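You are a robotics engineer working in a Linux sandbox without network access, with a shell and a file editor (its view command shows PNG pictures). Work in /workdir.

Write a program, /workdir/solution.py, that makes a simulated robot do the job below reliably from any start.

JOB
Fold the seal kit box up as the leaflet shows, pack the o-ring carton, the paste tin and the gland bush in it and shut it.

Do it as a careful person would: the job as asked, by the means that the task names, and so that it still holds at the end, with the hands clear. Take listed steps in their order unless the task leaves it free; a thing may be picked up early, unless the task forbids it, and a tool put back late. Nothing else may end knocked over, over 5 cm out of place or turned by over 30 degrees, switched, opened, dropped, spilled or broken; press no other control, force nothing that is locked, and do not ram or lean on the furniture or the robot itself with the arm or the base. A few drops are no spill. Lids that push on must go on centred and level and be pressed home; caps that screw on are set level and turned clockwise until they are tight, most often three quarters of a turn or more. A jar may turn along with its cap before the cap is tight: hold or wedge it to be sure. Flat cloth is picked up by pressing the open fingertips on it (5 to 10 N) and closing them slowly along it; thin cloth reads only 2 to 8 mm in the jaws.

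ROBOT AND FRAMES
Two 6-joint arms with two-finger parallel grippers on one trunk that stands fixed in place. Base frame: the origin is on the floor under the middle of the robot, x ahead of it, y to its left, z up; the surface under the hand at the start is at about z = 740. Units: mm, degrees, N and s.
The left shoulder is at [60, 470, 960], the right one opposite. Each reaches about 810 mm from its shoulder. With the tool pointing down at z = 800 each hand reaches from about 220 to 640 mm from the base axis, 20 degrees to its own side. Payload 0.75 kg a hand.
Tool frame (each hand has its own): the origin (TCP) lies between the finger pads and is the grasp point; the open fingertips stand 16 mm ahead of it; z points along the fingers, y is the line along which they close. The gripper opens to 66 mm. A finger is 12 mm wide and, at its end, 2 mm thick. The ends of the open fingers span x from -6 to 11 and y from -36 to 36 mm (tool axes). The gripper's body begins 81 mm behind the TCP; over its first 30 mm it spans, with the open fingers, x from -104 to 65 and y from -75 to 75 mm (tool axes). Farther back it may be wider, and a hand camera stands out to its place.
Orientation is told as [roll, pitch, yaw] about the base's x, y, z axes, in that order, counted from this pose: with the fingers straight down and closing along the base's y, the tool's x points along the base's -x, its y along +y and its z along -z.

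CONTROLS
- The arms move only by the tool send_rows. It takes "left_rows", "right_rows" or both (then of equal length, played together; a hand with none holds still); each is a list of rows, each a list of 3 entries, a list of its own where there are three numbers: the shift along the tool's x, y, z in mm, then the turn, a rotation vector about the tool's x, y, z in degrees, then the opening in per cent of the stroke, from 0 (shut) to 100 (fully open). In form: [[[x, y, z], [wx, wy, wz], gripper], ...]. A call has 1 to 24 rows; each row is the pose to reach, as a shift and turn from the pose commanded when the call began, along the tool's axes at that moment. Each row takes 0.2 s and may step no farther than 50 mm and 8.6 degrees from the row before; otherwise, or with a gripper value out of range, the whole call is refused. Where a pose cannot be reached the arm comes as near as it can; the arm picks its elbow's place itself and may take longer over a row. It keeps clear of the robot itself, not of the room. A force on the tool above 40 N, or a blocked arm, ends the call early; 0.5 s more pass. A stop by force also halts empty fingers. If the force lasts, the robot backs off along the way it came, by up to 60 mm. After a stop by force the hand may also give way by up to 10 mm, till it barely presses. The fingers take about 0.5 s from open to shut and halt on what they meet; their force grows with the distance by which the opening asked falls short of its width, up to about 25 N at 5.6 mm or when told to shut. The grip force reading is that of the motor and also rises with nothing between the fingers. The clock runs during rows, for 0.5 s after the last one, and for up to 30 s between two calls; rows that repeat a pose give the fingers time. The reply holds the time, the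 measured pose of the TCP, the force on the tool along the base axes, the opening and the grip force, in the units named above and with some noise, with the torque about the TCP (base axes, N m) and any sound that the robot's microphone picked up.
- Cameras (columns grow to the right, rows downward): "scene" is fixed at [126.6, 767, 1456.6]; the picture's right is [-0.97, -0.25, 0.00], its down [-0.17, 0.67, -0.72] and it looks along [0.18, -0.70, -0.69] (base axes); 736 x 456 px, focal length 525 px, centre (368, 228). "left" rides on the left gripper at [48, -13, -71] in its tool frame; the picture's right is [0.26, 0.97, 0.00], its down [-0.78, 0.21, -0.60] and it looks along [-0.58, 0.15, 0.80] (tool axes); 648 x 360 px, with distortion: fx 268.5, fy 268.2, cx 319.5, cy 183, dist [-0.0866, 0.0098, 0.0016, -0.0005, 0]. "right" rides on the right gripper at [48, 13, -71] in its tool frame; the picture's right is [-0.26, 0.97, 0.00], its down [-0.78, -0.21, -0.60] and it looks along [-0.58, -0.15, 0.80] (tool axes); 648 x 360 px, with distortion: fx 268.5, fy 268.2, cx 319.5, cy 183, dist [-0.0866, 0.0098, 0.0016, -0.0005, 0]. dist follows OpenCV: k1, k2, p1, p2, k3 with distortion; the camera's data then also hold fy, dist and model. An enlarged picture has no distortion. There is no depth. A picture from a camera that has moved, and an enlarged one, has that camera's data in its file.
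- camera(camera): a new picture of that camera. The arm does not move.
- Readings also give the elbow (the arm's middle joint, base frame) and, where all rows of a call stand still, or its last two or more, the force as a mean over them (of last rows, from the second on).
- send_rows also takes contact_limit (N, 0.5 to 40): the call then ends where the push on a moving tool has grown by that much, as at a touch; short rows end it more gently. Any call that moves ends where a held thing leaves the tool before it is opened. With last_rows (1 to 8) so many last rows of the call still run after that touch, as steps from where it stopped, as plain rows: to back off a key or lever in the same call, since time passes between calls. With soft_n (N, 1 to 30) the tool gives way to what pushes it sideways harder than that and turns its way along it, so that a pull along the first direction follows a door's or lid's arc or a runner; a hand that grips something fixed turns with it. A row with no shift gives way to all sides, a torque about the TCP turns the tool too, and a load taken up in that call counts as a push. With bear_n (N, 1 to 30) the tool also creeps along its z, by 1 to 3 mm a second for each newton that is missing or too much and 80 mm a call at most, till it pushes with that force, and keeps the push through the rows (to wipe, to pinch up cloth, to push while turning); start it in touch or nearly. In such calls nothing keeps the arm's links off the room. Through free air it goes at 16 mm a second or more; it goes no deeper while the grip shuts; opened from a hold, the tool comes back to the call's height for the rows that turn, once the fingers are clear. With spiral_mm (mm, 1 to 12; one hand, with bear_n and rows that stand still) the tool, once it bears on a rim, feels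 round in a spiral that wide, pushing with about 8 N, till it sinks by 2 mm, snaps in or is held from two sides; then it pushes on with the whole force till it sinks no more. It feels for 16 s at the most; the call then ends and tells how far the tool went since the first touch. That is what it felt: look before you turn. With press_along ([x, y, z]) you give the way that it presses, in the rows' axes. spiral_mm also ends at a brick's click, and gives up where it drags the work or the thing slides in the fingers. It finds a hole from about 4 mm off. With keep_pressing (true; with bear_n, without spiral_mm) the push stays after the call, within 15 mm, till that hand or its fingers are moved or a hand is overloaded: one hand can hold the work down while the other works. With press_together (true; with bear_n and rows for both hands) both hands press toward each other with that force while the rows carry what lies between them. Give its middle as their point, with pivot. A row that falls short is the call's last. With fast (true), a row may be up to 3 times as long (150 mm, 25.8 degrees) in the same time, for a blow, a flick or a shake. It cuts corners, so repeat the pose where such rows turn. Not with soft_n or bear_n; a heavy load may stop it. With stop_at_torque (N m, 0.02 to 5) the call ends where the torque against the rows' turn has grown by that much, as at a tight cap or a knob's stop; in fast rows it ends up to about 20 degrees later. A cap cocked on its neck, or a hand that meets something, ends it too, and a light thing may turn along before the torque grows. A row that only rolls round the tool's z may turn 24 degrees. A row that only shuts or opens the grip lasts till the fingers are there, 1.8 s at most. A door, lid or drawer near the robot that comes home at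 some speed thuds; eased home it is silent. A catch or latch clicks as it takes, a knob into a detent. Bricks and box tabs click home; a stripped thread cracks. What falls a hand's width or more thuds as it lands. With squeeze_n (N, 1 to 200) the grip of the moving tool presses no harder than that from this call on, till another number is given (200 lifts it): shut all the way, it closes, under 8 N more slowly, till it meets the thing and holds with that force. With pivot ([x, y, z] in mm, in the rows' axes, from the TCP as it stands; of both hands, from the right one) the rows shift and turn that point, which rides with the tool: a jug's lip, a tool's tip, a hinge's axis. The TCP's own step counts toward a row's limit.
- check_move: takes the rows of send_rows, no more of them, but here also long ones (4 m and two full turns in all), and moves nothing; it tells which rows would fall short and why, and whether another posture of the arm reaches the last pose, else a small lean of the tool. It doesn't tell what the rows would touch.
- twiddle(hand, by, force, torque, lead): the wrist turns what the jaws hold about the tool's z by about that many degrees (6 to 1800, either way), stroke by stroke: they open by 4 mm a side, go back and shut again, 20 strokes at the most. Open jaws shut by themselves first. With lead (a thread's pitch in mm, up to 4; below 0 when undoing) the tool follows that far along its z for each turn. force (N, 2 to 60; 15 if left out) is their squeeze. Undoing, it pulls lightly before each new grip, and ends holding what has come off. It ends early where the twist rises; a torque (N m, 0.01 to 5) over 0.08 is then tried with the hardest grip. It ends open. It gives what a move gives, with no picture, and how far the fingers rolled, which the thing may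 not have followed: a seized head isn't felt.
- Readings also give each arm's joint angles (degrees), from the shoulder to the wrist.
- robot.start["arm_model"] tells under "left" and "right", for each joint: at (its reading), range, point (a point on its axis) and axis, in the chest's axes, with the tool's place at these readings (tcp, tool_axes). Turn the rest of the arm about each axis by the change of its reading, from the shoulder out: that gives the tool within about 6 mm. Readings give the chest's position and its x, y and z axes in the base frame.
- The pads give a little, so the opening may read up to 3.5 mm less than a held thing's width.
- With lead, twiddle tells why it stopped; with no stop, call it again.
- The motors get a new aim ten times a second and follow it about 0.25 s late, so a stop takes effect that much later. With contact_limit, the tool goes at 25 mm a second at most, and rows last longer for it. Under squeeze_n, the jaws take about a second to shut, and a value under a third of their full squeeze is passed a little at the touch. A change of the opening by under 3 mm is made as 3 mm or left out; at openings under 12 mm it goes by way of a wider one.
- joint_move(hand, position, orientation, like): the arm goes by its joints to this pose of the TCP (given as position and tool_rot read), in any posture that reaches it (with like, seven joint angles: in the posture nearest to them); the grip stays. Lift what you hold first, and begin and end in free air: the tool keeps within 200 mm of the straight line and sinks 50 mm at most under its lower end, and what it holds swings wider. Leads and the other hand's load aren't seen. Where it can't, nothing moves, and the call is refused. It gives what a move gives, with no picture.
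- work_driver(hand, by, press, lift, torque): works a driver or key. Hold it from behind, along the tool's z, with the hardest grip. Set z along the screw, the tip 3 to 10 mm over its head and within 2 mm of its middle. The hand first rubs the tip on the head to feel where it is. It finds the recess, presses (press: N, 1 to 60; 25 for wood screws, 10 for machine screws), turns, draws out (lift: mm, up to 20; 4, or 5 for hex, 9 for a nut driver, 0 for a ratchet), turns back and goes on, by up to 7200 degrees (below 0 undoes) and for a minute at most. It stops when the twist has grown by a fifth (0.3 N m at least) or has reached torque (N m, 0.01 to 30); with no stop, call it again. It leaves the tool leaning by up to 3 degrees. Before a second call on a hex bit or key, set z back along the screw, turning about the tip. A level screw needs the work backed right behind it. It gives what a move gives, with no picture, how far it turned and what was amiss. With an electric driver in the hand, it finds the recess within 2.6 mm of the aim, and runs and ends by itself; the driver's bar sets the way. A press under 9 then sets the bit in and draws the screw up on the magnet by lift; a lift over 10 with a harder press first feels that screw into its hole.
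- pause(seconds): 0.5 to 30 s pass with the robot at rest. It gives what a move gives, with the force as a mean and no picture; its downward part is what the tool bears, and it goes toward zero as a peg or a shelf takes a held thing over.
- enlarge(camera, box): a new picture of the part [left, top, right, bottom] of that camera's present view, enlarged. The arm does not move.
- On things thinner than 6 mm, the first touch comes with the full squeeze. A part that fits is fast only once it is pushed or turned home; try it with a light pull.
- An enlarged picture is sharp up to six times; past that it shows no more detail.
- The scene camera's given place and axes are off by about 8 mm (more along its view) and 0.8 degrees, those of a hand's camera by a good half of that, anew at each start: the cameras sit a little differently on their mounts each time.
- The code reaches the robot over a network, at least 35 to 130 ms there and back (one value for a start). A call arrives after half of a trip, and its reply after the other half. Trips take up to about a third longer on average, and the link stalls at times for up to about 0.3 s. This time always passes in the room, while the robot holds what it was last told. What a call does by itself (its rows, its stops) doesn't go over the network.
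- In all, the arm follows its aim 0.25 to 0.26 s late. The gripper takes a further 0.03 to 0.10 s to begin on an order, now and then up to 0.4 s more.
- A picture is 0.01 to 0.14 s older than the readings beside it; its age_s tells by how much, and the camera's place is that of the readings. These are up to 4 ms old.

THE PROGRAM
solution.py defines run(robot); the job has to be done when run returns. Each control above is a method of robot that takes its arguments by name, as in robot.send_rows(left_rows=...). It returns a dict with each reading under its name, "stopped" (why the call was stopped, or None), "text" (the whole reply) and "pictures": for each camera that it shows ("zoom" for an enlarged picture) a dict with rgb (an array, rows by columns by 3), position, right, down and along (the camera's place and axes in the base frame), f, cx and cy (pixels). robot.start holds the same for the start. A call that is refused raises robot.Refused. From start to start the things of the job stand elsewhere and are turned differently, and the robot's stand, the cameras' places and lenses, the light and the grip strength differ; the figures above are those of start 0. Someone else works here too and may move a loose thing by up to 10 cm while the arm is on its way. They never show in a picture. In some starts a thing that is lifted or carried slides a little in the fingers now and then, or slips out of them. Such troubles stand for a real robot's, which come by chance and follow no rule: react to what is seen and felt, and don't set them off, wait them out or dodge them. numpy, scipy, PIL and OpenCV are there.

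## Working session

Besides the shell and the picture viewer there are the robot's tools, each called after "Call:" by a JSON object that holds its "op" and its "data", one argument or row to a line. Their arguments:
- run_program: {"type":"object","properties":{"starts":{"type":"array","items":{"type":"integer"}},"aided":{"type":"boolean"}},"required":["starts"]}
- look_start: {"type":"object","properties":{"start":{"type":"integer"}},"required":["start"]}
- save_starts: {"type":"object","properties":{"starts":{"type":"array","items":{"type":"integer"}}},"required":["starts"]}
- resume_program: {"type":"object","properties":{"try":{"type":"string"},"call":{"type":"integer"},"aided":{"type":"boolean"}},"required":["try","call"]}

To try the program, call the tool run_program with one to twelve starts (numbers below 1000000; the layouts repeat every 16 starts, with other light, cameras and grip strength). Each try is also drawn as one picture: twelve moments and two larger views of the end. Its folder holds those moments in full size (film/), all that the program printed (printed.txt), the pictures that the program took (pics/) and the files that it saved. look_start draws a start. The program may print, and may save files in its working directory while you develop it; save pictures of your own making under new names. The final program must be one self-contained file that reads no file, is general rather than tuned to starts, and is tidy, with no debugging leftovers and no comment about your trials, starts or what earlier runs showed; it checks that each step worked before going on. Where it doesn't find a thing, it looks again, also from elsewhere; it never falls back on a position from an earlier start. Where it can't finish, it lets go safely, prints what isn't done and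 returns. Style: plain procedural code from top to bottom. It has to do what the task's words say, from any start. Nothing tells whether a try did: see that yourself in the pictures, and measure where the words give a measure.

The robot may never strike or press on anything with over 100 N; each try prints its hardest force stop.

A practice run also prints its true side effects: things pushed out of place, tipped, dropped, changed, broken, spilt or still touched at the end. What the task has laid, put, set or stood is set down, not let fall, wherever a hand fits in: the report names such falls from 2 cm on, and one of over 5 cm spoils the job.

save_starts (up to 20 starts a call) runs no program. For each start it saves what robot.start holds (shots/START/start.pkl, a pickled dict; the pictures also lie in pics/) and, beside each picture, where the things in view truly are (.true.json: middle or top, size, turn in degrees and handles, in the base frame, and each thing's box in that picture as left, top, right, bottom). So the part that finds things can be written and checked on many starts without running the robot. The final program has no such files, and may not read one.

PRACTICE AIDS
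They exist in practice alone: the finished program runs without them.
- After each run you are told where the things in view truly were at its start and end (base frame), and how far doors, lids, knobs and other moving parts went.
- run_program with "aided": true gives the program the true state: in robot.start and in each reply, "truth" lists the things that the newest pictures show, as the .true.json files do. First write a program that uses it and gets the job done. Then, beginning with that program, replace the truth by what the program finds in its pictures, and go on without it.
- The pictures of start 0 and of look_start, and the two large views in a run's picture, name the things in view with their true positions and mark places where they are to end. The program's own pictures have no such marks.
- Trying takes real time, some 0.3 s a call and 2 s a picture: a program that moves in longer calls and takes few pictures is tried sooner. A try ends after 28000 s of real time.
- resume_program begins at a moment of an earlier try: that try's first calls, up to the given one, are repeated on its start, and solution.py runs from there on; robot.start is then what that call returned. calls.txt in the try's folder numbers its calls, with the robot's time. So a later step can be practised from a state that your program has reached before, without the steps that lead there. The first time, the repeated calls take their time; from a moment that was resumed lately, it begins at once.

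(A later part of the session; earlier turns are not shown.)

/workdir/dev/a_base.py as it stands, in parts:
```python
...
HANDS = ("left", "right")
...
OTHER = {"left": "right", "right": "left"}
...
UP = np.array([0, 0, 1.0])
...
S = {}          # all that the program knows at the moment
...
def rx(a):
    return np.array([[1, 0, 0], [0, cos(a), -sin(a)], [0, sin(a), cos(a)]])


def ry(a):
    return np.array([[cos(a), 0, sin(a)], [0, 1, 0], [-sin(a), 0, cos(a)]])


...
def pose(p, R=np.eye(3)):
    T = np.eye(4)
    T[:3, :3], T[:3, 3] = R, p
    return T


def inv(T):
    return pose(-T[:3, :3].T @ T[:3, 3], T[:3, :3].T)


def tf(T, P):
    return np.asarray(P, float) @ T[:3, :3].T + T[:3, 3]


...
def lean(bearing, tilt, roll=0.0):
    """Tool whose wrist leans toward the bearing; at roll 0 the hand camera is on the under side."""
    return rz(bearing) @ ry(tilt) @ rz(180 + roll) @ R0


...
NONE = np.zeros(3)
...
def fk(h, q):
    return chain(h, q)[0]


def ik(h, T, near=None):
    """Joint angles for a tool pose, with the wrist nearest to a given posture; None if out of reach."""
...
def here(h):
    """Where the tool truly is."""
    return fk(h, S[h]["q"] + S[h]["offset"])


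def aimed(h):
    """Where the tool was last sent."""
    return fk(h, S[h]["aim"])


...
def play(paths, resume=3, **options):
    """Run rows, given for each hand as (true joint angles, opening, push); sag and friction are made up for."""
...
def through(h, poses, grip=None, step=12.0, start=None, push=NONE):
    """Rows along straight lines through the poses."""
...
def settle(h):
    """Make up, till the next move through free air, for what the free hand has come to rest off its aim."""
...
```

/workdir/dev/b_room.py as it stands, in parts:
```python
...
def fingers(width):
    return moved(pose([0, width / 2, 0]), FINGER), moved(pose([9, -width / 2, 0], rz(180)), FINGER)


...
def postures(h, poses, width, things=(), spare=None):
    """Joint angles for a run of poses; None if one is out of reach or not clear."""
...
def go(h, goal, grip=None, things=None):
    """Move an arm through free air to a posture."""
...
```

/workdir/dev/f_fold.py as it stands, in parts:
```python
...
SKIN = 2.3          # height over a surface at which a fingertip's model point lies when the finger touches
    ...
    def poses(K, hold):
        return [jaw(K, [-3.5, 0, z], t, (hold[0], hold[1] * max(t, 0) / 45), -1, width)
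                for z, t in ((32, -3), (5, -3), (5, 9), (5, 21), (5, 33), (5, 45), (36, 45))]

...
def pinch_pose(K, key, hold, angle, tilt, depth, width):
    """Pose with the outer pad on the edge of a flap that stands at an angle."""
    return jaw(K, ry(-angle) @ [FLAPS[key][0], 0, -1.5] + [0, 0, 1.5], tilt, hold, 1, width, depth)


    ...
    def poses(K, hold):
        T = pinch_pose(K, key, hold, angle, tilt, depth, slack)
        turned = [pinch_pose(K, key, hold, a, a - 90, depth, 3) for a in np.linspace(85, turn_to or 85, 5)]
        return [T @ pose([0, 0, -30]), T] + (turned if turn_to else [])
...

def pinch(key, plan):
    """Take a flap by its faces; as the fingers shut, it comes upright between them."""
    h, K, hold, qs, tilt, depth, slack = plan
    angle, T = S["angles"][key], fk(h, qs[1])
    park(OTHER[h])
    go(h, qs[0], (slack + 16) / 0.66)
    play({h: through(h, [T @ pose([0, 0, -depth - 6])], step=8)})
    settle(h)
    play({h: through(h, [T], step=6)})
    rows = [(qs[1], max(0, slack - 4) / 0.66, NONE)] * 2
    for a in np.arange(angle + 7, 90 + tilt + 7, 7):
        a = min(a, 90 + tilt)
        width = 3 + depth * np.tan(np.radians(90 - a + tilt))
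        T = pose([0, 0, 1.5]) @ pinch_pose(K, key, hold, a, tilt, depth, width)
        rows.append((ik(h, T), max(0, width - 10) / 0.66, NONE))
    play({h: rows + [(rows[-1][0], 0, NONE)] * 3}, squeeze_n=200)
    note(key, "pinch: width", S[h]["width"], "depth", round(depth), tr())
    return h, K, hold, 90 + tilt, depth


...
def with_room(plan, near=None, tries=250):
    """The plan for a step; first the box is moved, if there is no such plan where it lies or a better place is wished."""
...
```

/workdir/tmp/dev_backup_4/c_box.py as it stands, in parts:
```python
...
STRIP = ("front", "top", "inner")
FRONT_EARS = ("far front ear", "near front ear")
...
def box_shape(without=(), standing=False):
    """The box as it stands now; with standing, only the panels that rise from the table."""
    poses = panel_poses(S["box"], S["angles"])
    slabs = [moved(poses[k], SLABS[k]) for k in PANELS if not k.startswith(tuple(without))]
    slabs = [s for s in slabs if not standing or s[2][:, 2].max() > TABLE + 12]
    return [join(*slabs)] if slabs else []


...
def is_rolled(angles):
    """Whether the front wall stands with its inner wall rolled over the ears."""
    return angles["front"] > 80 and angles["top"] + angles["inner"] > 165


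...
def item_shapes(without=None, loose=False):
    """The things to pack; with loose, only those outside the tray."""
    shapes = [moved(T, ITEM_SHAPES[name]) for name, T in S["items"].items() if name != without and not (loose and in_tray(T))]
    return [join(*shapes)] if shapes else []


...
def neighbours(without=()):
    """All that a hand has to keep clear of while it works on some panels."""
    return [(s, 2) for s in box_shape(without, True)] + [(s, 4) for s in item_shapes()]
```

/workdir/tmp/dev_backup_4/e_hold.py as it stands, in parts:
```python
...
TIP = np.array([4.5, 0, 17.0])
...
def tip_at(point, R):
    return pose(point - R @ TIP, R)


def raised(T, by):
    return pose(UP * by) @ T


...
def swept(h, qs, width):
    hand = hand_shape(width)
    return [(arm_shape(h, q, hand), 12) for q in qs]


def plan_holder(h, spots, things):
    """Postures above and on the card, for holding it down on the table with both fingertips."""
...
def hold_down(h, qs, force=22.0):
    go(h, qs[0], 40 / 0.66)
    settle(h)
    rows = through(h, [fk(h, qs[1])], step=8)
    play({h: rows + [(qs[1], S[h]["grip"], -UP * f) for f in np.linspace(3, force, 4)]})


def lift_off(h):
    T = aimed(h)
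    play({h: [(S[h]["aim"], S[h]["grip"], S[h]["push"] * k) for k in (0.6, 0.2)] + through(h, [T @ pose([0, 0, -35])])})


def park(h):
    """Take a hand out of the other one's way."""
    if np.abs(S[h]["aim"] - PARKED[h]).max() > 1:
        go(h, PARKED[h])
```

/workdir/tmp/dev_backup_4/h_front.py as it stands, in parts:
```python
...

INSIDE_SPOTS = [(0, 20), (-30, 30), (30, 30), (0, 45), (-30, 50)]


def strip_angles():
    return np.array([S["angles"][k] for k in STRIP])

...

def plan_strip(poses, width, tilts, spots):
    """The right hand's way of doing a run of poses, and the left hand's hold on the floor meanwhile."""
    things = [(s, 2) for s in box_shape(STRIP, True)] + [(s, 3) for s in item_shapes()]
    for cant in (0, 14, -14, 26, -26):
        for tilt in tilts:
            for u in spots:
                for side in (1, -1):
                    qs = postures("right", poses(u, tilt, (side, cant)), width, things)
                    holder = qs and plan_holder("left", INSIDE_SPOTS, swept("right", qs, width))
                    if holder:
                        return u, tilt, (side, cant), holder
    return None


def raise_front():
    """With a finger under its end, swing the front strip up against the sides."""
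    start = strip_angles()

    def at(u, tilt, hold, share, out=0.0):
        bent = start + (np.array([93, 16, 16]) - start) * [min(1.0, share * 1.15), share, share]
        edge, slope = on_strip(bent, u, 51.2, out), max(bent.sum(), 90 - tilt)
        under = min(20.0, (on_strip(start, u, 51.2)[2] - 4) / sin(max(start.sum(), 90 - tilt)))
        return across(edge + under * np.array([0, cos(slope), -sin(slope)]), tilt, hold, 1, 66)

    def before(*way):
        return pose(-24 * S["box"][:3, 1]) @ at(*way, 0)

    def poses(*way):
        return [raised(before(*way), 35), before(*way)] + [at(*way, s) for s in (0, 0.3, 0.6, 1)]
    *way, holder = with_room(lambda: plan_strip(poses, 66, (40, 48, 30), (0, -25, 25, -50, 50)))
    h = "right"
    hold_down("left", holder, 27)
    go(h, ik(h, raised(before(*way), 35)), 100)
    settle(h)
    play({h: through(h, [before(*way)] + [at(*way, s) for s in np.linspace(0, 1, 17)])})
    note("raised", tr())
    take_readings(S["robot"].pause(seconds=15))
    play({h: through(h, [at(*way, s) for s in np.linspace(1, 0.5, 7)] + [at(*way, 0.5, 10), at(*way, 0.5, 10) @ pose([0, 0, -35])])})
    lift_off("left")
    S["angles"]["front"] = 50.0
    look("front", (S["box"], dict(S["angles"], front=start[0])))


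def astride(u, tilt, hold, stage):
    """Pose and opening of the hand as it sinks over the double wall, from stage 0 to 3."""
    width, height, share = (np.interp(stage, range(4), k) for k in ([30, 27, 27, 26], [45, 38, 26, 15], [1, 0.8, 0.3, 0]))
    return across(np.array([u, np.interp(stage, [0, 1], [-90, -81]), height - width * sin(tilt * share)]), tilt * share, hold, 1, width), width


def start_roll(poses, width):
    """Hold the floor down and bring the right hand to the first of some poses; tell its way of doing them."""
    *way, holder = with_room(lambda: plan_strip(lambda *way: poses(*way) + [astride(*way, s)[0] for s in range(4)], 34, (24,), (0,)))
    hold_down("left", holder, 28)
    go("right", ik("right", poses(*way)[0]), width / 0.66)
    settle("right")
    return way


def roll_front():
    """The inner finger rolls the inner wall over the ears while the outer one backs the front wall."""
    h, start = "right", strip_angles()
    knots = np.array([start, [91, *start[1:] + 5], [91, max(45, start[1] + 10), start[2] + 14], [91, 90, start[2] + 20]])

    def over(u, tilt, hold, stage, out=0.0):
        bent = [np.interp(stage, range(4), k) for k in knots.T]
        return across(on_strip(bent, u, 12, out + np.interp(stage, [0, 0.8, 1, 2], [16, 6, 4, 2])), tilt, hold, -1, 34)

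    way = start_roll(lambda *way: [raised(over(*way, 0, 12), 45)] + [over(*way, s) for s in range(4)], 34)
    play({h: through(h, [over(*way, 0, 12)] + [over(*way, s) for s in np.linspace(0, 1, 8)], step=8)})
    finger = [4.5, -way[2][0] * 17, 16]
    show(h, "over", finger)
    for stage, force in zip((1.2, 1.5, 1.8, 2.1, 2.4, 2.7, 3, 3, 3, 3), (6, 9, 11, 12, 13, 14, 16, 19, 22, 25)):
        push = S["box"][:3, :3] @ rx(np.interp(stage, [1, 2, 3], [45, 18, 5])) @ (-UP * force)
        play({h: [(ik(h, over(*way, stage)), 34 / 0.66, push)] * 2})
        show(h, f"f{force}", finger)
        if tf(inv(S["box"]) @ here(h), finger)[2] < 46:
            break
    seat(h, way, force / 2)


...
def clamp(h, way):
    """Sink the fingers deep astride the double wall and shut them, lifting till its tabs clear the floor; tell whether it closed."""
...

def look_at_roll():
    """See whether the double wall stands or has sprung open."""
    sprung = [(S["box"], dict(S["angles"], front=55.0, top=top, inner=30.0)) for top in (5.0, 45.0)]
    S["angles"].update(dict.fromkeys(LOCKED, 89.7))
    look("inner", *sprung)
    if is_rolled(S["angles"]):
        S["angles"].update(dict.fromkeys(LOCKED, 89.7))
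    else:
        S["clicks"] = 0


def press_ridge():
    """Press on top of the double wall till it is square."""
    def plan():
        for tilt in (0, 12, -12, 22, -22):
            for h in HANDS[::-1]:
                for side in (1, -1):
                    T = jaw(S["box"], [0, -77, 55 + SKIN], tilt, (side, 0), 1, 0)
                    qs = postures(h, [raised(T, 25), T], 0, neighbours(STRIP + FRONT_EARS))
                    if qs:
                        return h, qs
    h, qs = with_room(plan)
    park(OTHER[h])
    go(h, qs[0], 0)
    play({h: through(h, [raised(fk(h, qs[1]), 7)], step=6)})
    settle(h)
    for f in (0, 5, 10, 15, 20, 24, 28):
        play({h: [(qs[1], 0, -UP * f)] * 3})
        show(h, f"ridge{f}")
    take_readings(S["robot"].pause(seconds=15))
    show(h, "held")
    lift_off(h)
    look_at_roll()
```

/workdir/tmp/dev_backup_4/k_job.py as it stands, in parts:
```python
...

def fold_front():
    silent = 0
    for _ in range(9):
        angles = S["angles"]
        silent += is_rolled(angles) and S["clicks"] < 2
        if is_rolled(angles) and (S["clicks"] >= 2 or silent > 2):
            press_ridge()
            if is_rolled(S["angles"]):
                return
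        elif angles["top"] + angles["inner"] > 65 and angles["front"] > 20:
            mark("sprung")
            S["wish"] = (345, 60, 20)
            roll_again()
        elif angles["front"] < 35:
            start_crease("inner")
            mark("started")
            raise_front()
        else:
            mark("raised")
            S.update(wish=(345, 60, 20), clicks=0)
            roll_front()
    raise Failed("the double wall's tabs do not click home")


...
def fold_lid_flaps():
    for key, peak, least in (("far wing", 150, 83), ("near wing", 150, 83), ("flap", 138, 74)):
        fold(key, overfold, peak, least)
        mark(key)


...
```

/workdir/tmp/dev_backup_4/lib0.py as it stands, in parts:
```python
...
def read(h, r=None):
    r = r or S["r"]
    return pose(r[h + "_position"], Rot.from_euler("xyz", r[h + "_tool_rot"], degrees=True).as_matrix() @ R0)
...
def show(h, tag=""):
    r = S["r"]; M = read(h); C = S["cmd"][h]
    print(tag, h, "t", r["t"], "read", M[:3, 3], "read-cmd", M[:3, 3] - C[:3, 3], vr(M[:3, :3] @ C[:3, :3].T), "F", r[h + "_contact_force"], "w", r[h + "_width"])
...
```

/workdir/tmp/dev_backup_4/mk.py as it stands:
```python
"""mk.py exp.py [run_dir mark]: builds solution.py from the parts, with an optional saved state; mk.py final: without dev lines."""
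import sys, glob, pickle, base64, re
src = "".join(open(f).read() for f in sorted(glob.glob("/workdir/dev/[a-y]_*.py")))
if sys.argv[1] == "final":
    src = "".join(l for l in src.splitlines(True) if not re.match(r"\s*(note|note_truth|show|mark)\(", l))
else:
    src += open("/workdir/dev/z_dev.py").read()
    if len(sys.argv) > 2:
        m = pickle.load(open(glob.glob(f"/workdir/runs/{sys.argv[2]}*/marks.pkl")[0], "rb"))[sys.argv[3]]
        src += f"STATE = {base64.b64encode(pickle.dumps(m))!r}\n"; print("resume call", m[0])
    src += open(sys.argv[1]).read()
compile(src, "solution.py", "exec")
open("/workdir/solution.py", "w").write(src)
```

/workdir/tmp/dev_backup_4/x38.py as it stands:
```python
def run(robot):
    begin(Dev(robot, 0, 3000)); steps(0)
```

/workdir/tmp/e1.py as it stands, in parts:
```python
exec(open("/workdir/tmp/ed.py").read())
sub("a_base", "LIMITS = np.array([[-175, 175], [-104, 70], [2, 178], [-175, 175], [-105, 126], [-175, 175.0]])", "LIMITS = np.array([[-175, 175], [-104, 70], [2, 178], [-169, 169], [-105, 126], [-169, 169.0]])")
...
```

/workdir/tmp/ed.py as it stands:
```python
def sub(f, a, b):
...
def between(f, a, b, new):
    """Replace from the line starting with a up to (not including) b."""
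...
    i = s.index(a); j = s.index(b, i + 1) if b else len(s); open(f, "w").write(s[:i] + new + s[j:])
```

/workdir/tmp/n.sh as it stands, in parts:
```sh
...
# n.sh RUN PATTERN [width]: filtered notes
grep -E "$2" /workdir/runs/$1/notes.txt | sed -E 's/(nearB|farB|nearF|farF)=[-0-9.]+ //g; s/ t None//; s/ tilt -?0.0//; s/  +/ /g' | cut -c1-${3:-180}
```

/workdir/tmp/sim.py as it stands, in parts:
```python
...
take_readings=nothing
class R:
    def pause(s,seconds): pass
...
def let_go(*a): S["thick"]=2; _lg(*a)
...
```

```bash
cd /workdir; cp -r dev tmp/dev_backup_5; cat tmp/sim.py; cat tmp/ed.py; cat dev/fake.py | head -80
```

```text
"""Planning only: runs the job on a layout with ideal arms and an ideal box."""
exec(open('/workdir/tmp/st.py').read())
import json, time
LEAF=json.load(open("/workdir/tmp/leaf.json"))
def nothing(*a,**k): pass
mark=show=snap=nothing; tr=lambda:""; _p=print; print=nothing; LOG=[]
def note(*a):
    if a[0]=="drag to": LOG.append(f"[{S['step']}>{a[1].astype(int).tolist()},{a[2]}{' FLAT' if a[4]=='floor' else ''}]")
    if a[0]=="aside": LOG.append(f"[aside {a[1]} {a[2].astype(int).tolist()}]")
def follow(targets,resume,**k):
    for h in targets:
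        S[h]["q"]=S[h]["aim"]; S[h]["width"]=max(S.get("thick",2),S[h]["grip"]*.66)
        if joint_room(h,S[h]["q"])<-4: LOG.append(f"!JOINT{h[0]}:{S['step']}")
    return True
take_readings=nothing
class R:
    def pause(s,seconds): pass
def view_box(h,ways,key,whole=False,_v=view_box):
    v=_v(h,ways,key,whole)
    if not v: LOG.append(f"!NOVIEW{h[0]}{len(ways)}:{key}")
    return v
def with_slopes(v): return v
def note_truth(key): pass
def track(views,key,box,a):
    a=dict(a)
    if key=="inner" and a["front"]<10: a.update(inner=19,top=1)
    elif key in FLAPS and a[key]<16: a[key]=22
    return 1,0.8,box,a
def find_item(name): return True
take_picture=nothing
def seek(name,*a,**k): S["thick"]=ITEMS[name][1]*(S["angles"]["lid"]<50); return S["items"][name],float(S["angles"]["lid"]<50)
_seat=seat
def seat(*a):
    S["fake"]=S.get("fake",0)+1; S["clicks"]+=2; S["thick"]=8.5; _seat(*a)
    if S["fake"]==1: S["angles"].update(front=52,top=41,inner=48)
_lg=let_go
def let_go(*a): S["thick"]=2; _lg(*a)
for f in ("edge_stroke","overfold","fold_ear","raise_front","roll_front","roll_again","press_ridge","rock","pack","shut_lid"):
    def wrap(g,f=f):
        def w(*a): S["thick"]=8.5 if f=="rock" else 2; S["step"]=f[:6]+(":"+"".join(x[0] for x in a[0].split()) if a and isinstance(a[0],str) else ""); return g(*a)
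        return w
    globals()[f]=wrap(globals()[f])
def setup(st):
    S.clear(); r=R(); r.start=pickle.load(open(f'/workdir/shots/{st}/start.pkl','rb')); S["robot"]=r
    S.update(robot=r,angles=dict.fromkeys(PANELS,0.0),spare=0,step="",picks={},clicks=0,clearness=.75)
    for h in HANDS: S[h]=dict(offset=np.zeros(6),base=np.eye(4),q=PARKED[h],width=66,grip=100,force=NONE,seat=inv(read_pose(h,r.start))@given_pose(r.start["pictures"][h])); rebase(h)
    th={t["name"]:t for c in ("scene","left","right") for t in json.load(open(f"/workdir/shots/{st}/pics/000_{c}.true.json"))["things"]}
    P=lambda t:pose([*t["centre"][:2],740],rz(t["yaw"]))
    S["box"]=P(th["seal kit box"]); S["items"]={k:P(th[k]) for k in ITEMS}
    S["fixtures"]=fixture_shapes(pose([*LEAF[str(st)][:2],740],rz(LEAF[str(st)][2])),pose(np.array(th["jack ram"]["centre"])*[1,1,0]+[80,-10,769])); S["left end"]=box_shape()[0][2][:,1].max()
if __name__=="__main__":
  for st in map(int,sys.argv[1:]):
    setup(st); LOG.clear(); t=time.time()
    try:
        for _,step in STEPS[2:]: step()
        res="ok"
    except Failed as e:
        res=f"FAIL {S['step']} {e} at {footing()[:2,3]} {yaw_of(footing()):.0f}"; pickle.dump({k:v for k,v in S.items() if k!="robot"},open(f"/workdir/tmp/fail{st}.pkl","wb"))
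    _p(st,res,f"{time.time()-t:.0f}s"," ".join(LOG),flush=True)
def sub(f, a, b):
    f = "/workdir/dev/" + f + ("" if f.endswith(".py") else ".py"); s = open(f).read(); assert s.count(a) == 1, (f, s.count(a), a); open(f, "w").write(s.replace(a, b))
def between(f, a, b, new):
    """Replace from the line starting with a up to (not including) b."""
    f = "/workdir/dev/" + f + ("" if f.endswith(".py") else ".py"); s = open(f).read(); assert s.count(a) == 1, (f, s.count(a), a)
    i = s.index(a); j = s.index(b, i + 1) if b else len(s); open(f, "w").write(s[:i] + new + s[j:])
"""Offline stand-in for the robot: ideal arms, no contact; catches hangs and bad rows."""
import sys, pickle, numpy as np, json, os
from scipy.spatial.transform import Rotation as Rot
os.makedirs("/workdir/tmp/fk", exist_ok=True); os.chdir("/workdir/tmp/fk"); os.system("rm -f *")
ns = {}; exec(compile(open("/workdir/solution.py").read(), "solution.py", "exec"), ns)
st = int(sys.argv[1]); S = ns["S"]; pose, rz = ns["pose"], ns["rz"]
LEAF = json.load(open("/workdir/tmp/leaf.json"))
class Fake:
    class Refused(Exception): pass
    def __init__(s):
        s.start = pickle.load(open(f"/workdir/shots/{st}/start.pkl", "rb"))
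        s.start["truth"] = [t for c in ("scene", "left", "right") for t in json.load(open(f"/workdir/shots/{st}/pics/000_{c}.true.json"))["things"]]
        s.r = dict(s.start); s.n = 0; s.T = None
    def send_rows(s, **kw):
        s.n += 1; r = dict(s.r)
        for h in ("left", "right"):
            rows = kw.get(h + "_rows"); P = np.eye(4)
            assert len(rows or []) <= 24
            for p, w, g in rows or []:
                T = ns["pose"](p, ns["rv"](w)); d, a = ns["apart"](T, P); P = T
                assert d <= 50 and a <= 8.6 and 0 <= g <= 100, (d, a, g)
            q = S[h]["aim"] - S[h]["offset"]; P = ns["fk"](h, q)
            if (q < ns["LIMITS"][:, 0]).any() or (q > ns["LIMITS"][:, 1]).any(): print("UNREACHABLE", h, P[:3, 3], q)
            r[h + "_position"] = P[:3, 3].tolist(); r[h + "_width"] = max(S.get("thick", 2.0), S[h]["grip"] * .66)
            r[h + "_tool_rot"] = Rot.from_matrix(P[:3, :3] @ ns["R0"]).as_euler("xyz", degrees=True).tolist()
            r[h + "_joint angles"] = np.insert(q, 2, 0).tolist()
        r['stopped'] = None; s.r = r; return r
    def pic(s, h):
        T = ns["here"](h) @ S[h]["seat"]
        return dict(s.start["pictures"][h], position=T[:3, 3], right=T[:3, 0], down=T[:3, 1], along=T[:3, 2])
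    def camera(s, camera): s.n += 1; return dict(s.r, pictures={camera: s.pic(camera)} if camera != "scene" else {})
    def pause(s, seconds): s.n += 1; return dict(s.r)
    def enlarge(s, camera, box):
        assert 0 <= box[0] < box[2] <= 648 and 0 <= box[1] < box[3] <= 360, box
        s.n += 1; return dict(s.r, pictures={"zoom": s.pic(camera)})
def track(views, key, box, a):
    a = dict(a)
    if key == "inner" and a["front"] < 10: a.update(inner=19, top=1)
    elif key in ns["FLAPS"] and a[key] < 16: a[key] = 22
    return 1, 0.8, box, a
ns["track"] = track; ns["note_truth"] = lambda key: None
f = Fake(); th = {t["name"]: t for t in f.start["truth"]}; P = lambda t: pose([*t["centre"][:2], 740], rz(t["yaw"]))
def find_blank(): S["box"] = P(th["seal kit box"])
def find_things():
    S["items"] = {k: P(th[k]) for k in ns["ITEMS"]}; S["left end"] = ns["box_shape"]()[0][2][:, 1].max()
    S["fixtures"] = ns["fixture_shapes"](pose([*LEAF[str(st)][:2], 740], rz(LEAF[str(st)][2])), pose(np.array(th["jack ram"]["centre"]) * [1, 1, 0] + [80, -10, 769]))
ns["STEPS"] = (("a", find_blank), ("b", find_things)) + ns["STEPS"][2:]
_fi, _lg = ns["find_item"], ns["let_go"]
def find_item(name): S["last"] = S["items"][name]; return _fi(name)
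def seek(name, *a, **k): S["thick"] = ns["ITEMS"][name][1] * (S["angles"]["lid"] < 50); return ns["raised"](S["last"], 740 - S["last"][2, 3]), float(S["angles"]["lid"] < 50)
def let_go(*a): S["thick"] = 2; _lg(*a)
_rock = ns["rock"]
def rock(t): S["thick"] = 8.5; _rock(t)
ns["rock"] = rock
_seat = ns["seat"]
def seat(*a):
    S["fake"] = S.get("fake", 0) + 1; S["clicks"] += 2 * (S["fake"] > 1); S["thick"] = 8.5; _seat(*a)
    if S["fake"] == 1: S["angles"].update(front=52, top=41, inner=48)
ns["seat"] = seat
ns.update(find_item=find_item, seek=seek, let_go=let_go)
ns["run"](f); print("calls", f.n); os.system("grep -E 'MARK|NO VIEW' notes.txt | tail -2; grep TROUBLE notes.txt; grep -A20 END notes.txt")
```

```bash
cd /workdir; cat > tmp/e70.py <<'EOF'
exec(open("/workdir/tmp/ed.py").read())
sub("h_front", '''INSIDE_SPOTS = [(0, 20), (-30, 30), (30, 30), (0, 45), (-30, 50)]
''', '''INSIDE_SPOTS = [(0, 20), (-30, 30), (30, 30), (0, 45), (-30, 50)]
# Ways of pressing on top of the double wall, as place, tilt and cant: alone, and beside the hand that holds it.
RIDGE_MIDDLE = [(0, tilt, 0) for tilt in (0, 12, -12, 22, -22)]
RIDGE_ENDS = [(-s * 68, s * tilt, cant) for cant in (0, -14) for tilt in (30, 40, 50) for s in (1, -1)]
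''')
between("h_front", "def plan_strip(", "def raise_front", '''def plan_strip(poses, width, tilts, spots, suits=lambda qs: True):
    """The right hand's way of doing a run of poses, and the left hand's hold on the floor meanwhile."""
    things = [(s, 2) for s in box_shape(STRIP, True)] + [(s, 3) for s in item_shapes()]
    for cant, tilt, u, side in product((0, 14, -14, 26, -26), tilts, spots, (1, -1)):
        qs = postures("right", poses(u, tilt, (side, cant)), width, things)
        holder = qs and suits(qs) and plan_holder("left", INSIDE_SPOTS, swept("right", qs, width))
        if holder:
            return u, tilt, (side, cant), holder
    return None


def plan_ridge(hands, ways, things=()):
    """A hand and its postures above and on the double wall, for pressing on it with shut fingers."""
    things = [*things, *neighbours(STRIP + FRONT_EARS)]
    for (u, tilt, cant), h, side in product(ways, hands, (1, -1)):
        T = S["box"] @ tip_at([u, -77, 54 + SKIN], ry(-tilt) @ rx(cant) @ lean(0, 0, 90 * side))
        qs = postures(h, [raised(T, 25), T], 0, things)
        if qs:
            return h, qs
    return None


def plan_help(q):
    """How the left hand can press on the double wall while the right one, in a posture, holds it shut."""
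    return plan_ridge(["left"], RIDGE_ENDS, swept("right", [q], 27))


''')
between("h_front", "def start_roll(", "def roll_front", '''def start_roll(poses, width):
    """Hold the floor down and bring the right hand to the first of some poses; tell its way of doing them."""
    def plan():
        return plan_strip(lambda *way: poses(*way) + [astride(*way, s)[0] for s in range(4)], 34, (24,), (0, 20, -20), lambda qs: plan_help(qs[-1]))
    *way, holder = with_room(plan)
    hold_down("left", holder, 28)
    go("right", ik("right", poses(*way)[0]), width / 0.66)
    return way


''')
sub("h_front", '''    show(h, "over", finger)
''', '''    S[h]["trim"] = -UP * max(0, here(h)[2, 3] - aimed(h)[2, 3] - 1)
    show(h, "over", finger)
''')
between("h_front", "def seat(", "def look_at_roll", '''def bear_on_ridge(h, qs):
    """Press on top of the double wall, and harder if its tabs have not clicked yet."""
    go(h, qs[0], 0)
    play({h: through(h, [raised(fk(h, qs[1]), 10)], step=6)})
    settle(h)
    for force in (0, 5, 10, 15, 20, 24, 28):
        play({h: [(qs[1], 0, -UP * force)] * 3})
        show(h, f"ridge{force}")
    for force in (30, 32, 34):
        if S["clicks"] < 2:
            take_readings(S["robot"].pause(seconds=8))
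            play({h: [(qs[1], 0, -UP * force)] * 3})
            show(h, f"ridge{force}")


def seat(h, way, push, first=0):
    """Clamp the double wall, and hold it shut while the left hand presses its tabs home."""
    for stages in np.linspace(first, 3, 13)[1:].reshape(4, 3):
        play({h: [(ik(h, T), (w - 1) / 0.66, -UP * np.interp(s, [0, 1, 3], [push, 3, 0])) for s in stages for T, w in [astride(*way, s)]]})
        show(h, "down")
    astride_it = tf(inv(S["box"]) @ here(h), TIP)[2] < 42
    if astride_it and any(clamp(h, way) for _ in range(3)):
        T = pose(here(h)[:3, 3], aimed(h)[:3, :3])
        play({h: [(ik(h, T), 0, NONE)] * 5 + [(ik(h, T), 0, -UP * 6)] * 3}, squeeze_n=10)
        show(h, "seat")
        S["angles"].update(dict.fromkeys(STRIP, 89.7))
        plan = plan_help(ik(h, astride(*way, 3)[0]))
        if plan:
            lift_off("left")
            bear_on_ridge(*plan)
    let_go(h, 27, 60)
    take_readings(S["robot"].pause(seconds=15))
    show("left", "held")
    lift_off("left")
    look_at_roll()


''')
between("h_front", "def press_ridge(", None, '''def press_ridge():
    """Press once more on a double wall that stands, but has not clicked."""
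    h, qs = with_room(lambda: plan_ridge(HANDS[::-1], RIDGE_MIDDLE))
    park(OTHER[h])
    bear_on_ridge(h, qs)
    take_readings(S["robot"].pause(seconds=15))
    lift_off(h)
    look_at_roll()
''')
between("k_job", "def fold_front(", "        elif angles[\"top\"] + angles", '''def fold_front():
    presses = 0
    for _ in range(10):
        angles = S["angles"]
        if is_rolled(angles):
            if S["clicks"] >= 2 or presses == 2:
                return
            press_ridge()
            presses += 1
''')
EOF
python3 tmp/e70.py; sed -n 18,45p dev/k_job.py; (timeout 550 python3 tmp/sim.py 0 1 2 3 4 5 6 7 > tmp/simA.txt 2>&1 &) ; timeout 550 python3 tmp/sim.py 8 9 10 11 12 13 14 15 > tmp/simB.txt 2>&1; sleep 20; cat tmp/simA.txt tmp/simB.txt | cut -c1-420
```

```text
        fold(key, fold_ear, 148, 80)


def fold_front():
    presses = 0
    for _ in range(10):
        angles = S["angles"]
        if is_rolled(angles):
            if S["clicks"] >= 2 or presses == 2:
                return
            press_ridge()
            presses += 1
        elif angles["top"] + angles["inner"] > 65 and angles["front"] > 20:
            mark("sprung")
            S["wish"] = (345, 60, 20)
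            roll_again()
        elif angles["front"] < 35:
            start_crease("inner")
            mark("started")
            raise_front()
        else:
            mark("raised")
            S.update(wish=(345, 60, 20), clicks=0)
            roll_front()
    raise Failed("the double wall's tabs do not click home")


def fold_back():
0 ok 17s [edge_s:n>[395, 200],3] [fold_e:fbe>[370, 210],5] [roll_f>[360, 40],20] [roll_a>[360, 20],20] [rock>[390, 70],3]
1 ok 19s [edge_s:n>[395, 220],3] [fold_e:fbe>[370, 210],5] [roll_f>[360, 100],26] [roll_a>[330, 120],20] [rock>[390, 110],3] [pack:oc>[350, 75],20]
2 ok 21s [edge_s:n>[395, 200],3] [fold_e:fbe>[370, 210],5] [roll_f>[360, 100],26] [roll_a>[330, 120],20] [rock>[390, 70],3]
3 ok 19s [edge_s:n>[395, 200],3] [fold_e:fbe>[370, 210],5] [roll_f>[360, 40],20] [roll_a>[360, 20],20] [rock>[390, 70],3]
4 ok 22s [edge_s:n>[380, 200],3] [edge_s:n>[380, 240],9] [fold_e:fbe>[370, 210],5] [roll_f>[360, 40],20] [roll_a>[345, 20],14] [rock>[375, 70],3] [edge_s:fw>[375, 70],9] [edge_s:nw>[390, 70],3]
5 ok 23s [edge_s:n>[395, 200],3] [fold_e:fbe>[370, 210],5] [roll_f>[360, 40],26] [roll_a>[330, 120],20] [rock>[390, 70],3] [pack:oc>[350, 55],8]
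6 ok 48s [edge_s:n>[380, 200],3] [edge_s:n>[395, 200],-3] [fold_e:fbe>[370, 210],5] [fold_e:nfe>[355, 210],-1] [roll_f>[345, 20],14] [roll_a>[315, 140],14] [rock>[375, 70],3] [edge_s:nw>[389, 70],3]
7 ok 35s [edge_s:n>[395, 240],3] [fold_e:fbe>[370, 230],5] [raise_>[370, 230],-1] [roll_f>[330, 140],20] [rock>[390, 110],-9] [aside o-ring carton [260, -210]] [pack:oc>[335, 55],8]
8 ok 20s [edge_s:n>[380, 200],9] [roll_f>[360, 40],20] [roll_a>[360, 20],20] [rock>[375, 70],3] [edge_s:fw>[360, 70],3] [edge_s:fw>[344, 70],3] [edge_s:nw>[359, 70],-3] [edge_s:nw>[374, 70],-3]
9 ok 51s [edge_s:f>[385, 210],11] [fold_e:fbe>[370, 210],5] [roll_f>[375, 100],26] [roll_a>[360, 140],26] [rock>[405, 90],3] [aside paste tin [320, -160]] [pack:oc>[350, 55],8]
10 ok 29s [edge_s:n>[395, 200],3] [fold_e:fbe>[370, 210],5] [roll_f>[375, 80],26] [roll_a>[360, 40],2] [rock>[390, 70],3]
11 ok 20s [edge_s:n>[395, 200],3] [fold_e:fbe>[370, 210],5] [roll_f>[375, 80],26] [roll_a>[330, 120],20] [rock>[390, 70],3]
12 ok 17s [edge_s:n>[395, 200],3] [fold_e:fbe>[370, 210],5] [roll_f>[360, 40],20] [roll_a>[360, 20],20] [rock>[390, 70],3]
13 ok 17s [edge_s:n>[395, 200],3] [fold_e:fbe>[370, 210],5] [roll_f>[360, 40],20] [roll_a>[360, 20],20] [rock>[390, 70],3]
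14 ok 20s [edge_s:n>[380, 220],3] [edge_s:n>[395, 219],-3] [fold_e:fbe>[370, 210],5] [roll_f>[330, 120],20] [rock>[375, 90],3] [edge_s:nw>[390, 90],3] [pack:oc>[350, 75],8]
15 ok 13s [edge_s:n>[395, 200],3] [fold_e:fbe>[370, 210],5] [roll_f>[375, 80],26] [roll_a>[345, 120],26] [rock>[390, 70],3]
```

```bash
cd /workdir; for s in 119 114 116; do echo == $s; awk '/MARK gland bush/{p=1} p{print; n++} n>56{exit}' runs/069_start$s/notes.txt | grep -E "lid4|tucked|down l|free|home|held|off|look" | sed -E 's/(nearB|farB|nearF|farF|inner|top)=[-0-9.]+ ?//g; s/ box \[.*//; s/  +/ /g' | cut -c1-190; grep -E "^look .* (far wing|near wing|flap) " runs/069_start$s/notes.txt | sed -E 's/call.*tilt/tilt/; s/(nearB|farB|nearF|farF|inner|top|near|far|front)=[-0-9.]+ ?//g' | cut -c1-150; done
```

```text
== 119
#723 lid4 l at [ 2.2 -15. 121.6] err [ 2.2 4.2 -4.1] F [-3.6 8.1 0.5] w 0.0 | front=89.5 nearW=91.2 near=89.1 lid=53.2 flap=81.7 farW=91.6 far=89.7
#726 tucked r at [ 4.2 -56.5 118.8] err [ 4.2 -0.5 2.1] F [-5.4 -6.9 2. ] w 0.0 | back=88.7 front=89.4 nearW=91.2 lid=55.8 flap=104.6 farW=91.6 far=89.7
#727 down l at [ 2.3 -27.9 104.7] err [ 2.3 2.5 -2.4] F [-3.3 6.6 3.3] w 0.0 | front=89.4 nearW=91.2 near=89.1 lid=65.6 flap=106.1 farW=91.6 far=89.7
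#728 down l at [ 2. -33.9 90.4] err [ 2. 2.3 -2.6] F [-3. 6.3 3.2] w 0.0 | front=89.4 nearW=91.2 near=89.1 lid=73.3 flap=106.0 farW=91.6 far=89.7
#729 down l at [ 2.4 -38. 76. ] err [ 2.4 2.3 -2.4] F [-3.5 7. 4. ] w 0.0 | front=89.4 nearW=91.2 near=89.1 lid=80.6 flap=101.9 farW=91.6 far=89.7
#730 free l at [ 2.3 -38.4 76.1] err [ 2.3 1.9 -2.3] F [-2.8 5.1 3.6] w 0.0 | front=89.4 nearW=91.2 near=89.1 lid=80.6 flap=95.3 farW=91.6 far=89.7
#731 home2 l at [ 1.4 -41.3 56. ] err [ 1.4 1.7 -0.8] F [-3.1 7.7 1.8] w 0.0 | front=89.4 nearW=91.2 near=89.2 lid=89.2 flap=90.9 farW=91.6 far=89.7
#732 home5 l at [ -0.3 -39.6 51.3] err [-0.3 3.4 -5.5] F [-0. 1.7 3.1] w 0.0 | front=89.4 nearW=91.2 near=89.3 lid=91.5 flap=88.8 farW=91.6 far=89.7
#733 home9 l at [ -0.9 -38.8 49.5] err [-0.9 4.2 -7.3] F [ 2.3 -0.8 6.3] w 0.0 | front=89.4 nearW=91.2 near=89.5 lid=92.4 flap=87.8 farW=91.6 far=89.7
#734 home14 l at [ -0.9 -38.8 49.4] err [-0.9 4.2 -7.4] F [ 2.5 0.4 13. ] w 0.0 | front=89.4 nearW=91.2 near=89.5 lid=92.4 flap=87.8 farW=91.6 far=89.7
#735 home19 l at [ -0.9 -38.4 49.3] err [-0.9 4.6 -7.5] F [ 0.5 2.8 15.9] w 0.0 | front=89.4 nearW=91.2 near=89.5 lid=92.9 flap=87.2 farW=91.6 far=89.7
#736 home24 l at [ -0.8 -38.7 49.2] err [-0.8 4.3 -7.6] F [ 2.9 0.7 22.3] w 0.0 | front=89.4 nearW=91.2 near=89.5 lid=92.5 flap=87.6 farW=91.6 far=89.7
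#737 held l at [ -1. -38.7 49.2] err [-1. 4.3 -7.6] F [ 0.7 1.7 22.5] w 0.0 | front=89.4 nearW=91.2 near=89.5 lid=92.7 flap=87.5 farW=91.6 far=89.7
#738 off l at [ 1. -27.2 87. ] err [ 1. 1. -1.5] F [ 4. -7.8 -4.3] w 0.0 | front=89.4 nearW=91.2 near=89.5 lid=88.7 flap=90.1 farW=91.6 far=89.7
look 39 lid call 743 t None clear 0.80
look 26 far wing tilt 38.2 back=38 farW=21 || OFF -0.2 -0.8 -0.2 
look 27 far wing tilt 35.9 back=36 farW=90 || OFF -0.4 -1.4 -0.1 
look 28 near wing tilt 36.0 back=36 nearW=24 farW=90 || OFF -0.3 -0.3 -0.2 
look 29 near wing tilt 34.3 back=34 nearW=90 farW=90 || OFF 0.0 -0.8 -0.3 
look 30 flap tilt 34.2 back=34 flap=32 nearW=90 farW=90 || OFF 0.1 -2.0 -0.2 
look 31 flap tilt 35.6 back=36 flap=81 nearW=90 farW=91 || OFF -0.3 -1.2 -0.3 
== 114
#613 lid4 l at [ 2. -16. 120.6] err [ 2. 3.1 -5.1] F [-3.6 7.5 1.8] w 0.0 | front=89.4 nearW=87.6 near=89.6 lid=55.7 flap=81.9 farW=91.5 far=89.9
#616 tucked r at [ 1.8 -57.3 120. ] err [ 1.8 -1.3 3.3] F [-6.8 -6.1 3.9] w 0.0 | front=89.4 nearW=87.6 near=89.6 lid=61.3 flap=92.4 farW=91.5 far=89.9
#617 down l at [ 1.7 -28. 102.8] err [ 1.7 2.4 -4.3] F [-4.3 6.3 2.8] w 0.0 | front=89.4 nearW=87.7 near=89.6 lid=72.5 flap=92.8 farW=91.3 far=89.9
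#618 down l at [ 1.5 -34.1 89.1] err [ 1.5 2.1 -4. ] F [-2.9 7.2 2.4] w 0.0 | front=89.4 nearW=87.8 near=89.6 lid=79.0 flap=93.9 farW=91.0 far=89.9
#619 down l at [ 1.7 -38.2 74.7] err [ 1.7 2.2 -3.7] F [-3.2 5.8 4.4] w 0.0 | front=89.4 nearW=87.8 near=89.6 lid=85.2 flap=91.7 farW=90.9 far=89.9
#620 free l at [ 1.6 -38.7 74.4] err [ 1.6 1.6 -4. ] F [-3.1 6.4 2.9] w 0.0 | front=89.4 nearW=87.8 near=89.6 lid=85.4 flap=91.7 farW=90.9 far=89.9
#621 home2 l at [ 0.2 -42.1 54.1] err [ 0.2 0.9 -2.7] F [-3.3 6.9 2.1] w 0.0 | front=89.4 nearW=87.9 near=89.6 lid=93.1 flap=86.9 farW=90.9 far=89.9
#622 home5 l at [ -0.7 -40.9 52. ] err [-0.7 2.1 -4.8] F [-0.3 2. 5.8] w 0.0 | front=89.4 nearW=88.0 near=89.6 lid=93.9 flap=86.0 farW=90.9 far=89.9
#623 home9 l at [ -0.7 -40.9 51.8] err [-0.7 2.1 -5. ] F [ 0.7 1.2 10. ] w 0.0 | front=89.4 nearW=88.0 near=89.6 lid=93.9 flap=86.0 farW=90.9 far=89.9
#624 home14 l at [ -0.6 -41.1 51.8] err [-0.6 1.9 -5. ] F [ 1.5 -0.4 15.6] w 0.0 | front=89.4 nearW=88.0 near=89.6 lid=93.7 flap=86.3 farW=90.9 far=89.9
#625 home19 l at [ -0.6 -41.2 51.8] err [-0.6 1.8 -5. ] F [ 1.6 1. 19.2] w 0.0 | front=89.4 nearW=88.0 near=89.6 lid=93.6 flap=86.4 farW=90.9 far=89.9
#626 home24 l at [ -0.6 -41.1 51.8] err [-0.6 1.9 -5. ] F [ 0.4 3. 25.1] w 0.0 | front=89.4 nearW=88.0 near=89.6 lid=93.6 flap=86.3 farW=90.9 far=89.9
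#627 held l at [ -0.7 -41.2 51.8] err [-0.7 1.8 -5. ] F [ 1.2 2.1 24.5] w 0.0 | front=89.4 nearW=88.0 near=89.6 lid=93.6 flap=86.3 farW=90.9 far=89.9
#628 off l at [ -0.6 -28.3 85.7] err [-0.6 -0.1 -2.8] F [ 3.6 -7.5 -3. ] w 0.0 | front=89.4 nearW=87.9 near=89.6 lid=89.1 flap=89.8 farW=90.9 far=89.9
look 31 lid call 634 t None clear 0.81
look 19 far wing tilt 34.5 back=35 farW=8 || OFF 0.0 -0.9 -0.3 
look 20 far wing tilt 35.0 back=35 farW=23 || OFF -0.1 -0.9 -0.3 
look 21 far wing tilt 34.1 back=34 farW=89 || OFF -0.1 -0.5 -0.1 
look 22 near wing tilt 35.2 back=35 nearW=20 farW=91 || OFF -0.6 -0.0 -0.2 
look 23 near wing tilt 33.9 back=34 nearW=86 farW=90 || OFF -0.4 -0.2 -0.3 
look 24 flap tilt 33.8 back=34 flap=27 nearW=85 farW=90 || OFF 0.0 -0.4 -0.2 
look 25 flap tilt 35.3 back=35 flap=82 nearW=85 farW=90 || OFF -0.1 -1.0 -0.3 
== 116
#698 lid4 l at [ 2. -16. 124.4] err [ 2. 3.2 -1.3] F [-4. 7.9 1.4] w 0.0 | front=89.5 nearW=87.7 near=89.8 lid=53.9 flap=83.3 farW=88.4 far=89.7
#701 tucked r at [ 1.9 -54.4 120.6] err [1.9 1.6 3.8] F [-6.9 -6.3 2.3] w 0.5 | front=89.5 nearW=87.7 near=89.8 lid=57.4 flap=100.6 farW=88.4 far=89.7
#702 down l at [ 2.2 -27.1 108.2] err [2.2 3.3 1.1] F [-3.8 6.6 2.8] w 0.0 | front=89.5 nearW=87.8 near=89.8 lid=66.8 flap=102.5 farW=88.4 far=89.7
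#703 down l at [ 2.4 -33.7 94.1] err [2.4 2.5 1.1] F [-3.8 5.6 3.9] w 0.0 | front=89.5 nearW=87.9 near=89.8 lid=74.0 flap=105.5 farW=88.4 far=89.7
#704 down l at [ 2.4 -38.1 79.7] err [2.4 2.2 1.4] F [-2.4 6. 3.7] w 0.0 | front=89.5 nearW=87.9 near=89.8 lid=81.1 flap=102.1 farW=88.4 far=89.7
#705 free l at [ 2.2 -38.5 79.6] err [2.2 1.9 1.3] F [-2.5 4.7 2.2] w 0.0 | front=89.5 nearW=87.9 near=89.8 lid=81.2 flap=94.2 farW=88.4 far=89.7
#706 home2 l at [ 0.7 -41.5 59.1] err [0.7 1.5 2.3] F [-2.2 7. 1.6] w 0.0 | front=89.5 nearW=87.9 near=89.8 lid=89.4 flap=90.5 farW=88.4 far=89.7
#707 home5 l at [ -0.7 -40.1 53.9] err [-0.7 2.9 -2.9] F [-0.6 2. 2. ] w 0.0 | front=89.5 nearW=88.0 near=89.8 lid=92.0 flap=88.1 farW=88.4 far=89.7
#708 home9 l at [ -1.5 -39.1 51.5] err [-1.5 3.9 -5.3] F [ 1.2 -2.4 6.6] w 0.0 | front=89.5 nearW=88.0 near=89.8 lid=93.2 flap=86.9 farW=88.4 far=89.7
#709 home14 l at [ -1.5 -39. 51.3] err [-1.5 4. -5.5] F [-0.2 1.3 11.4] w 0.0 | front=89.5 nearW=88.0 near=89.8 lid=93.4 flap=86.7 farW=88.4 far=89.7
#710 home19 l at [ -1.5 -38.9 51.2] err [-1.5 4.1 -5.6] F [ 0.8 1.5 15.7] w 0.0 | front=89.5 nearW=88.0 near=89.8 lid=93.5 flap=86.6 farW=88.4 far=89.7
#711 home24 l at [ -1.5 -39.1 51.1] err [-1.5 3.9 -5.7] F [ 3.3 -2.2 21.6] w 0.0 | front=89.5 nearW=88.0 near=89.8 lid=93.2 flap=86.9 farW=88.4 far=89.7
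#712 held l at [ -1.6 -38.7 51.1] err [-1.6 4.3 -5.7] F [ 2.2 -1.1 20.6] w 0.0 | front=89.5 nearW=88.0 near=89.8 lid=93.7 flap=86.5 farW=88.4 far=89.7
#713 off l at [ 0.5 -26.5 90.1] err [0.5 1.7 1.6] F [ 3.1 -6.8 -3. ] w 0.0 | front=89.5 nearW=88.0 near=89.8 lid=93.3 flap=86.4 farW=88.4 far=89.7
look 36 lid call 718 t None clear 0.85
look 23 far wing tilt 36.4 back=36 farW=25 || OFF -0.8 -0.8 -0.5 top:90/86 inner:90/94
look 24 far wing tilt 35.3 back=35 farW=91 || OFF -0.8 -0.5 -0.5 top:90/86 inner:90/94
look 25 far wing tilt 35.3 back=35 farW=89 || OFF -0.6 -0.7 -0.5 top:90/86 inner:90/94
look 26 near wing tilt 33.1 back=33 nearW=19 farW=89 || OFF -0.7 -0.6 -0.5 top:90/86 inner:90/94
look 27 far wing tilt 33.1 back=33 nearW=18 farW=86 || OFF -0.7 -1.0 -0.4 top:90/86 inner:90/94
look 28 near wing tilt 33.6 back=34 nearW=84 farW=86 || OFF -0.4 -1.2 -0.4 top:90/86 inner:90/94
look 29 flap tilt 33.5 back=33 flap=22 nearW=84 farW=86 || OFF -0.5 -1.1 -0.4 top:90/86 inner:90/94
look 30 flap tilt 35.6 back=36 flap=83 nearW=83 farW=87 || OFF -0.9 -1.1 -0.6 top:90/86 inner:90/94
```

```bash
cd /workdir; cat > tmp/e71.py <<'EOF'
exec(open("/workdir/tmp/ed.py").read())
sub("h_front", '''def plan_help(q):
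    """How the left hand can press on the double wall while the right one, in a posture, holds it shut."""
    return plan_ridge(["left"], RIDGE_ENDS, swept("right", [q], 27))
''', '''def plan_help(T):
    """How the left hand can press on the double wall while the right one holds it shut at a pose."""
    qs = postures("right", [T, raised(T, 60)], 27)
    return qs and plan_ridge(["left"], RIDGE_ENDS, swept("right", qs, 27))
''')
sub("h_front", "lambda qs: plan_help(qs[-1]))", "plan_help)")
sub("h_front", "plan = plan_help(ik(h, astride(*way, 3)[0]))", "plan = plan_help(astride(*way, 3)[0])")
sub("h_front", "suits=lambda qs: True):", "suits=lambda last: True):")
sub("h_front", "holder = qs and suits(qs) and", 'holder = qs and suits(fk("right", qs[-1])) and')
sub("f_fold", '''        pinch(key, plan)
        if 0.8 < S[h]["width"] < 9:
            play({h: through(h, [M @ raised(aimed(h), 1) for M in moves])})
''', '''        _, K, hold, angle, depth = pinch(key, plan)
        if 0.8 < S[h]["width"] < 9:
            angle = angle if is_rolled(S["angles"]) else 92
            T = raised(pinch_pose(K, key, hold, angle, angle - 90, depth, 3), 2.5)
            play({h: through(h, [T] + [M @ T for M in moves])})
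''')
sub("k_job", '(("far wing", 150, 83), ("near wing", 150, 83), ("flap", 138, 74))', '(("far wing", 146, 81), ("near wing", 147, 81), ("flap", 130, 70))')
EOF
python3 tmp/e71.py; python3 dev/mk.py dev/x38.py && timeout 300 python3 dev/fake.py 12;  timeout 300 python3 dev/fake.py 7; python3 dev/mk.py dev/x41.py 069_start121 look15; grep -n "flap" dev/f_fold.py | head
```

```text
MARK pack_all call 542 t 0.0
MARK shut_box call 579 t 0.0
DONE
calls 580
MARK pack_all call 577 t 0.0
MARK shut_box call 614 t 0.0
UNREACHABLE left [450.1 106.6 836.1] [ 32.   70.5  22.2  32.9 111.  147.5]
UNREACHABLE left [450.1 106.6 836.1] [ 32.   70.5  22.2  32.9 111.  147.5]
UNREACHABLE left [450.1 106.6 836.1] [ 32.   70.5  22.2  32.9 111.  147.5]
DONE
calls 615
resume call 338
3:# ---------------------------------------------------------------- folding a flap with one hand
5:# For each flap: its width, and places along its crease where the fingers can take it.
8:         "flap": (42.8, (0, 25, -25, 48, -48)), "inner": (51.2, (0, -18, 18, -73, 73))}
14:    """On the table under a crease; x points along the flat flap, z up."""
67:    """Lift a flat flap: one fingertip holds the card down at the crease, the other takes the edge up by friction.
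100:    """Pose with the outer pad on the edge of a flap that stands at an angle."""
105:    """How to get the fingers round a flap's edge, and, if asked, to turn it over from there."""
120:    """Take a flap by its faces; as the fingers shut, it comes upright between them."""
145:    """Turn a flap over in the fingers, press it on down till its crease sets, and ease it back."""
181:    """Stroke a flat flap up till a finger can get under it."""
```

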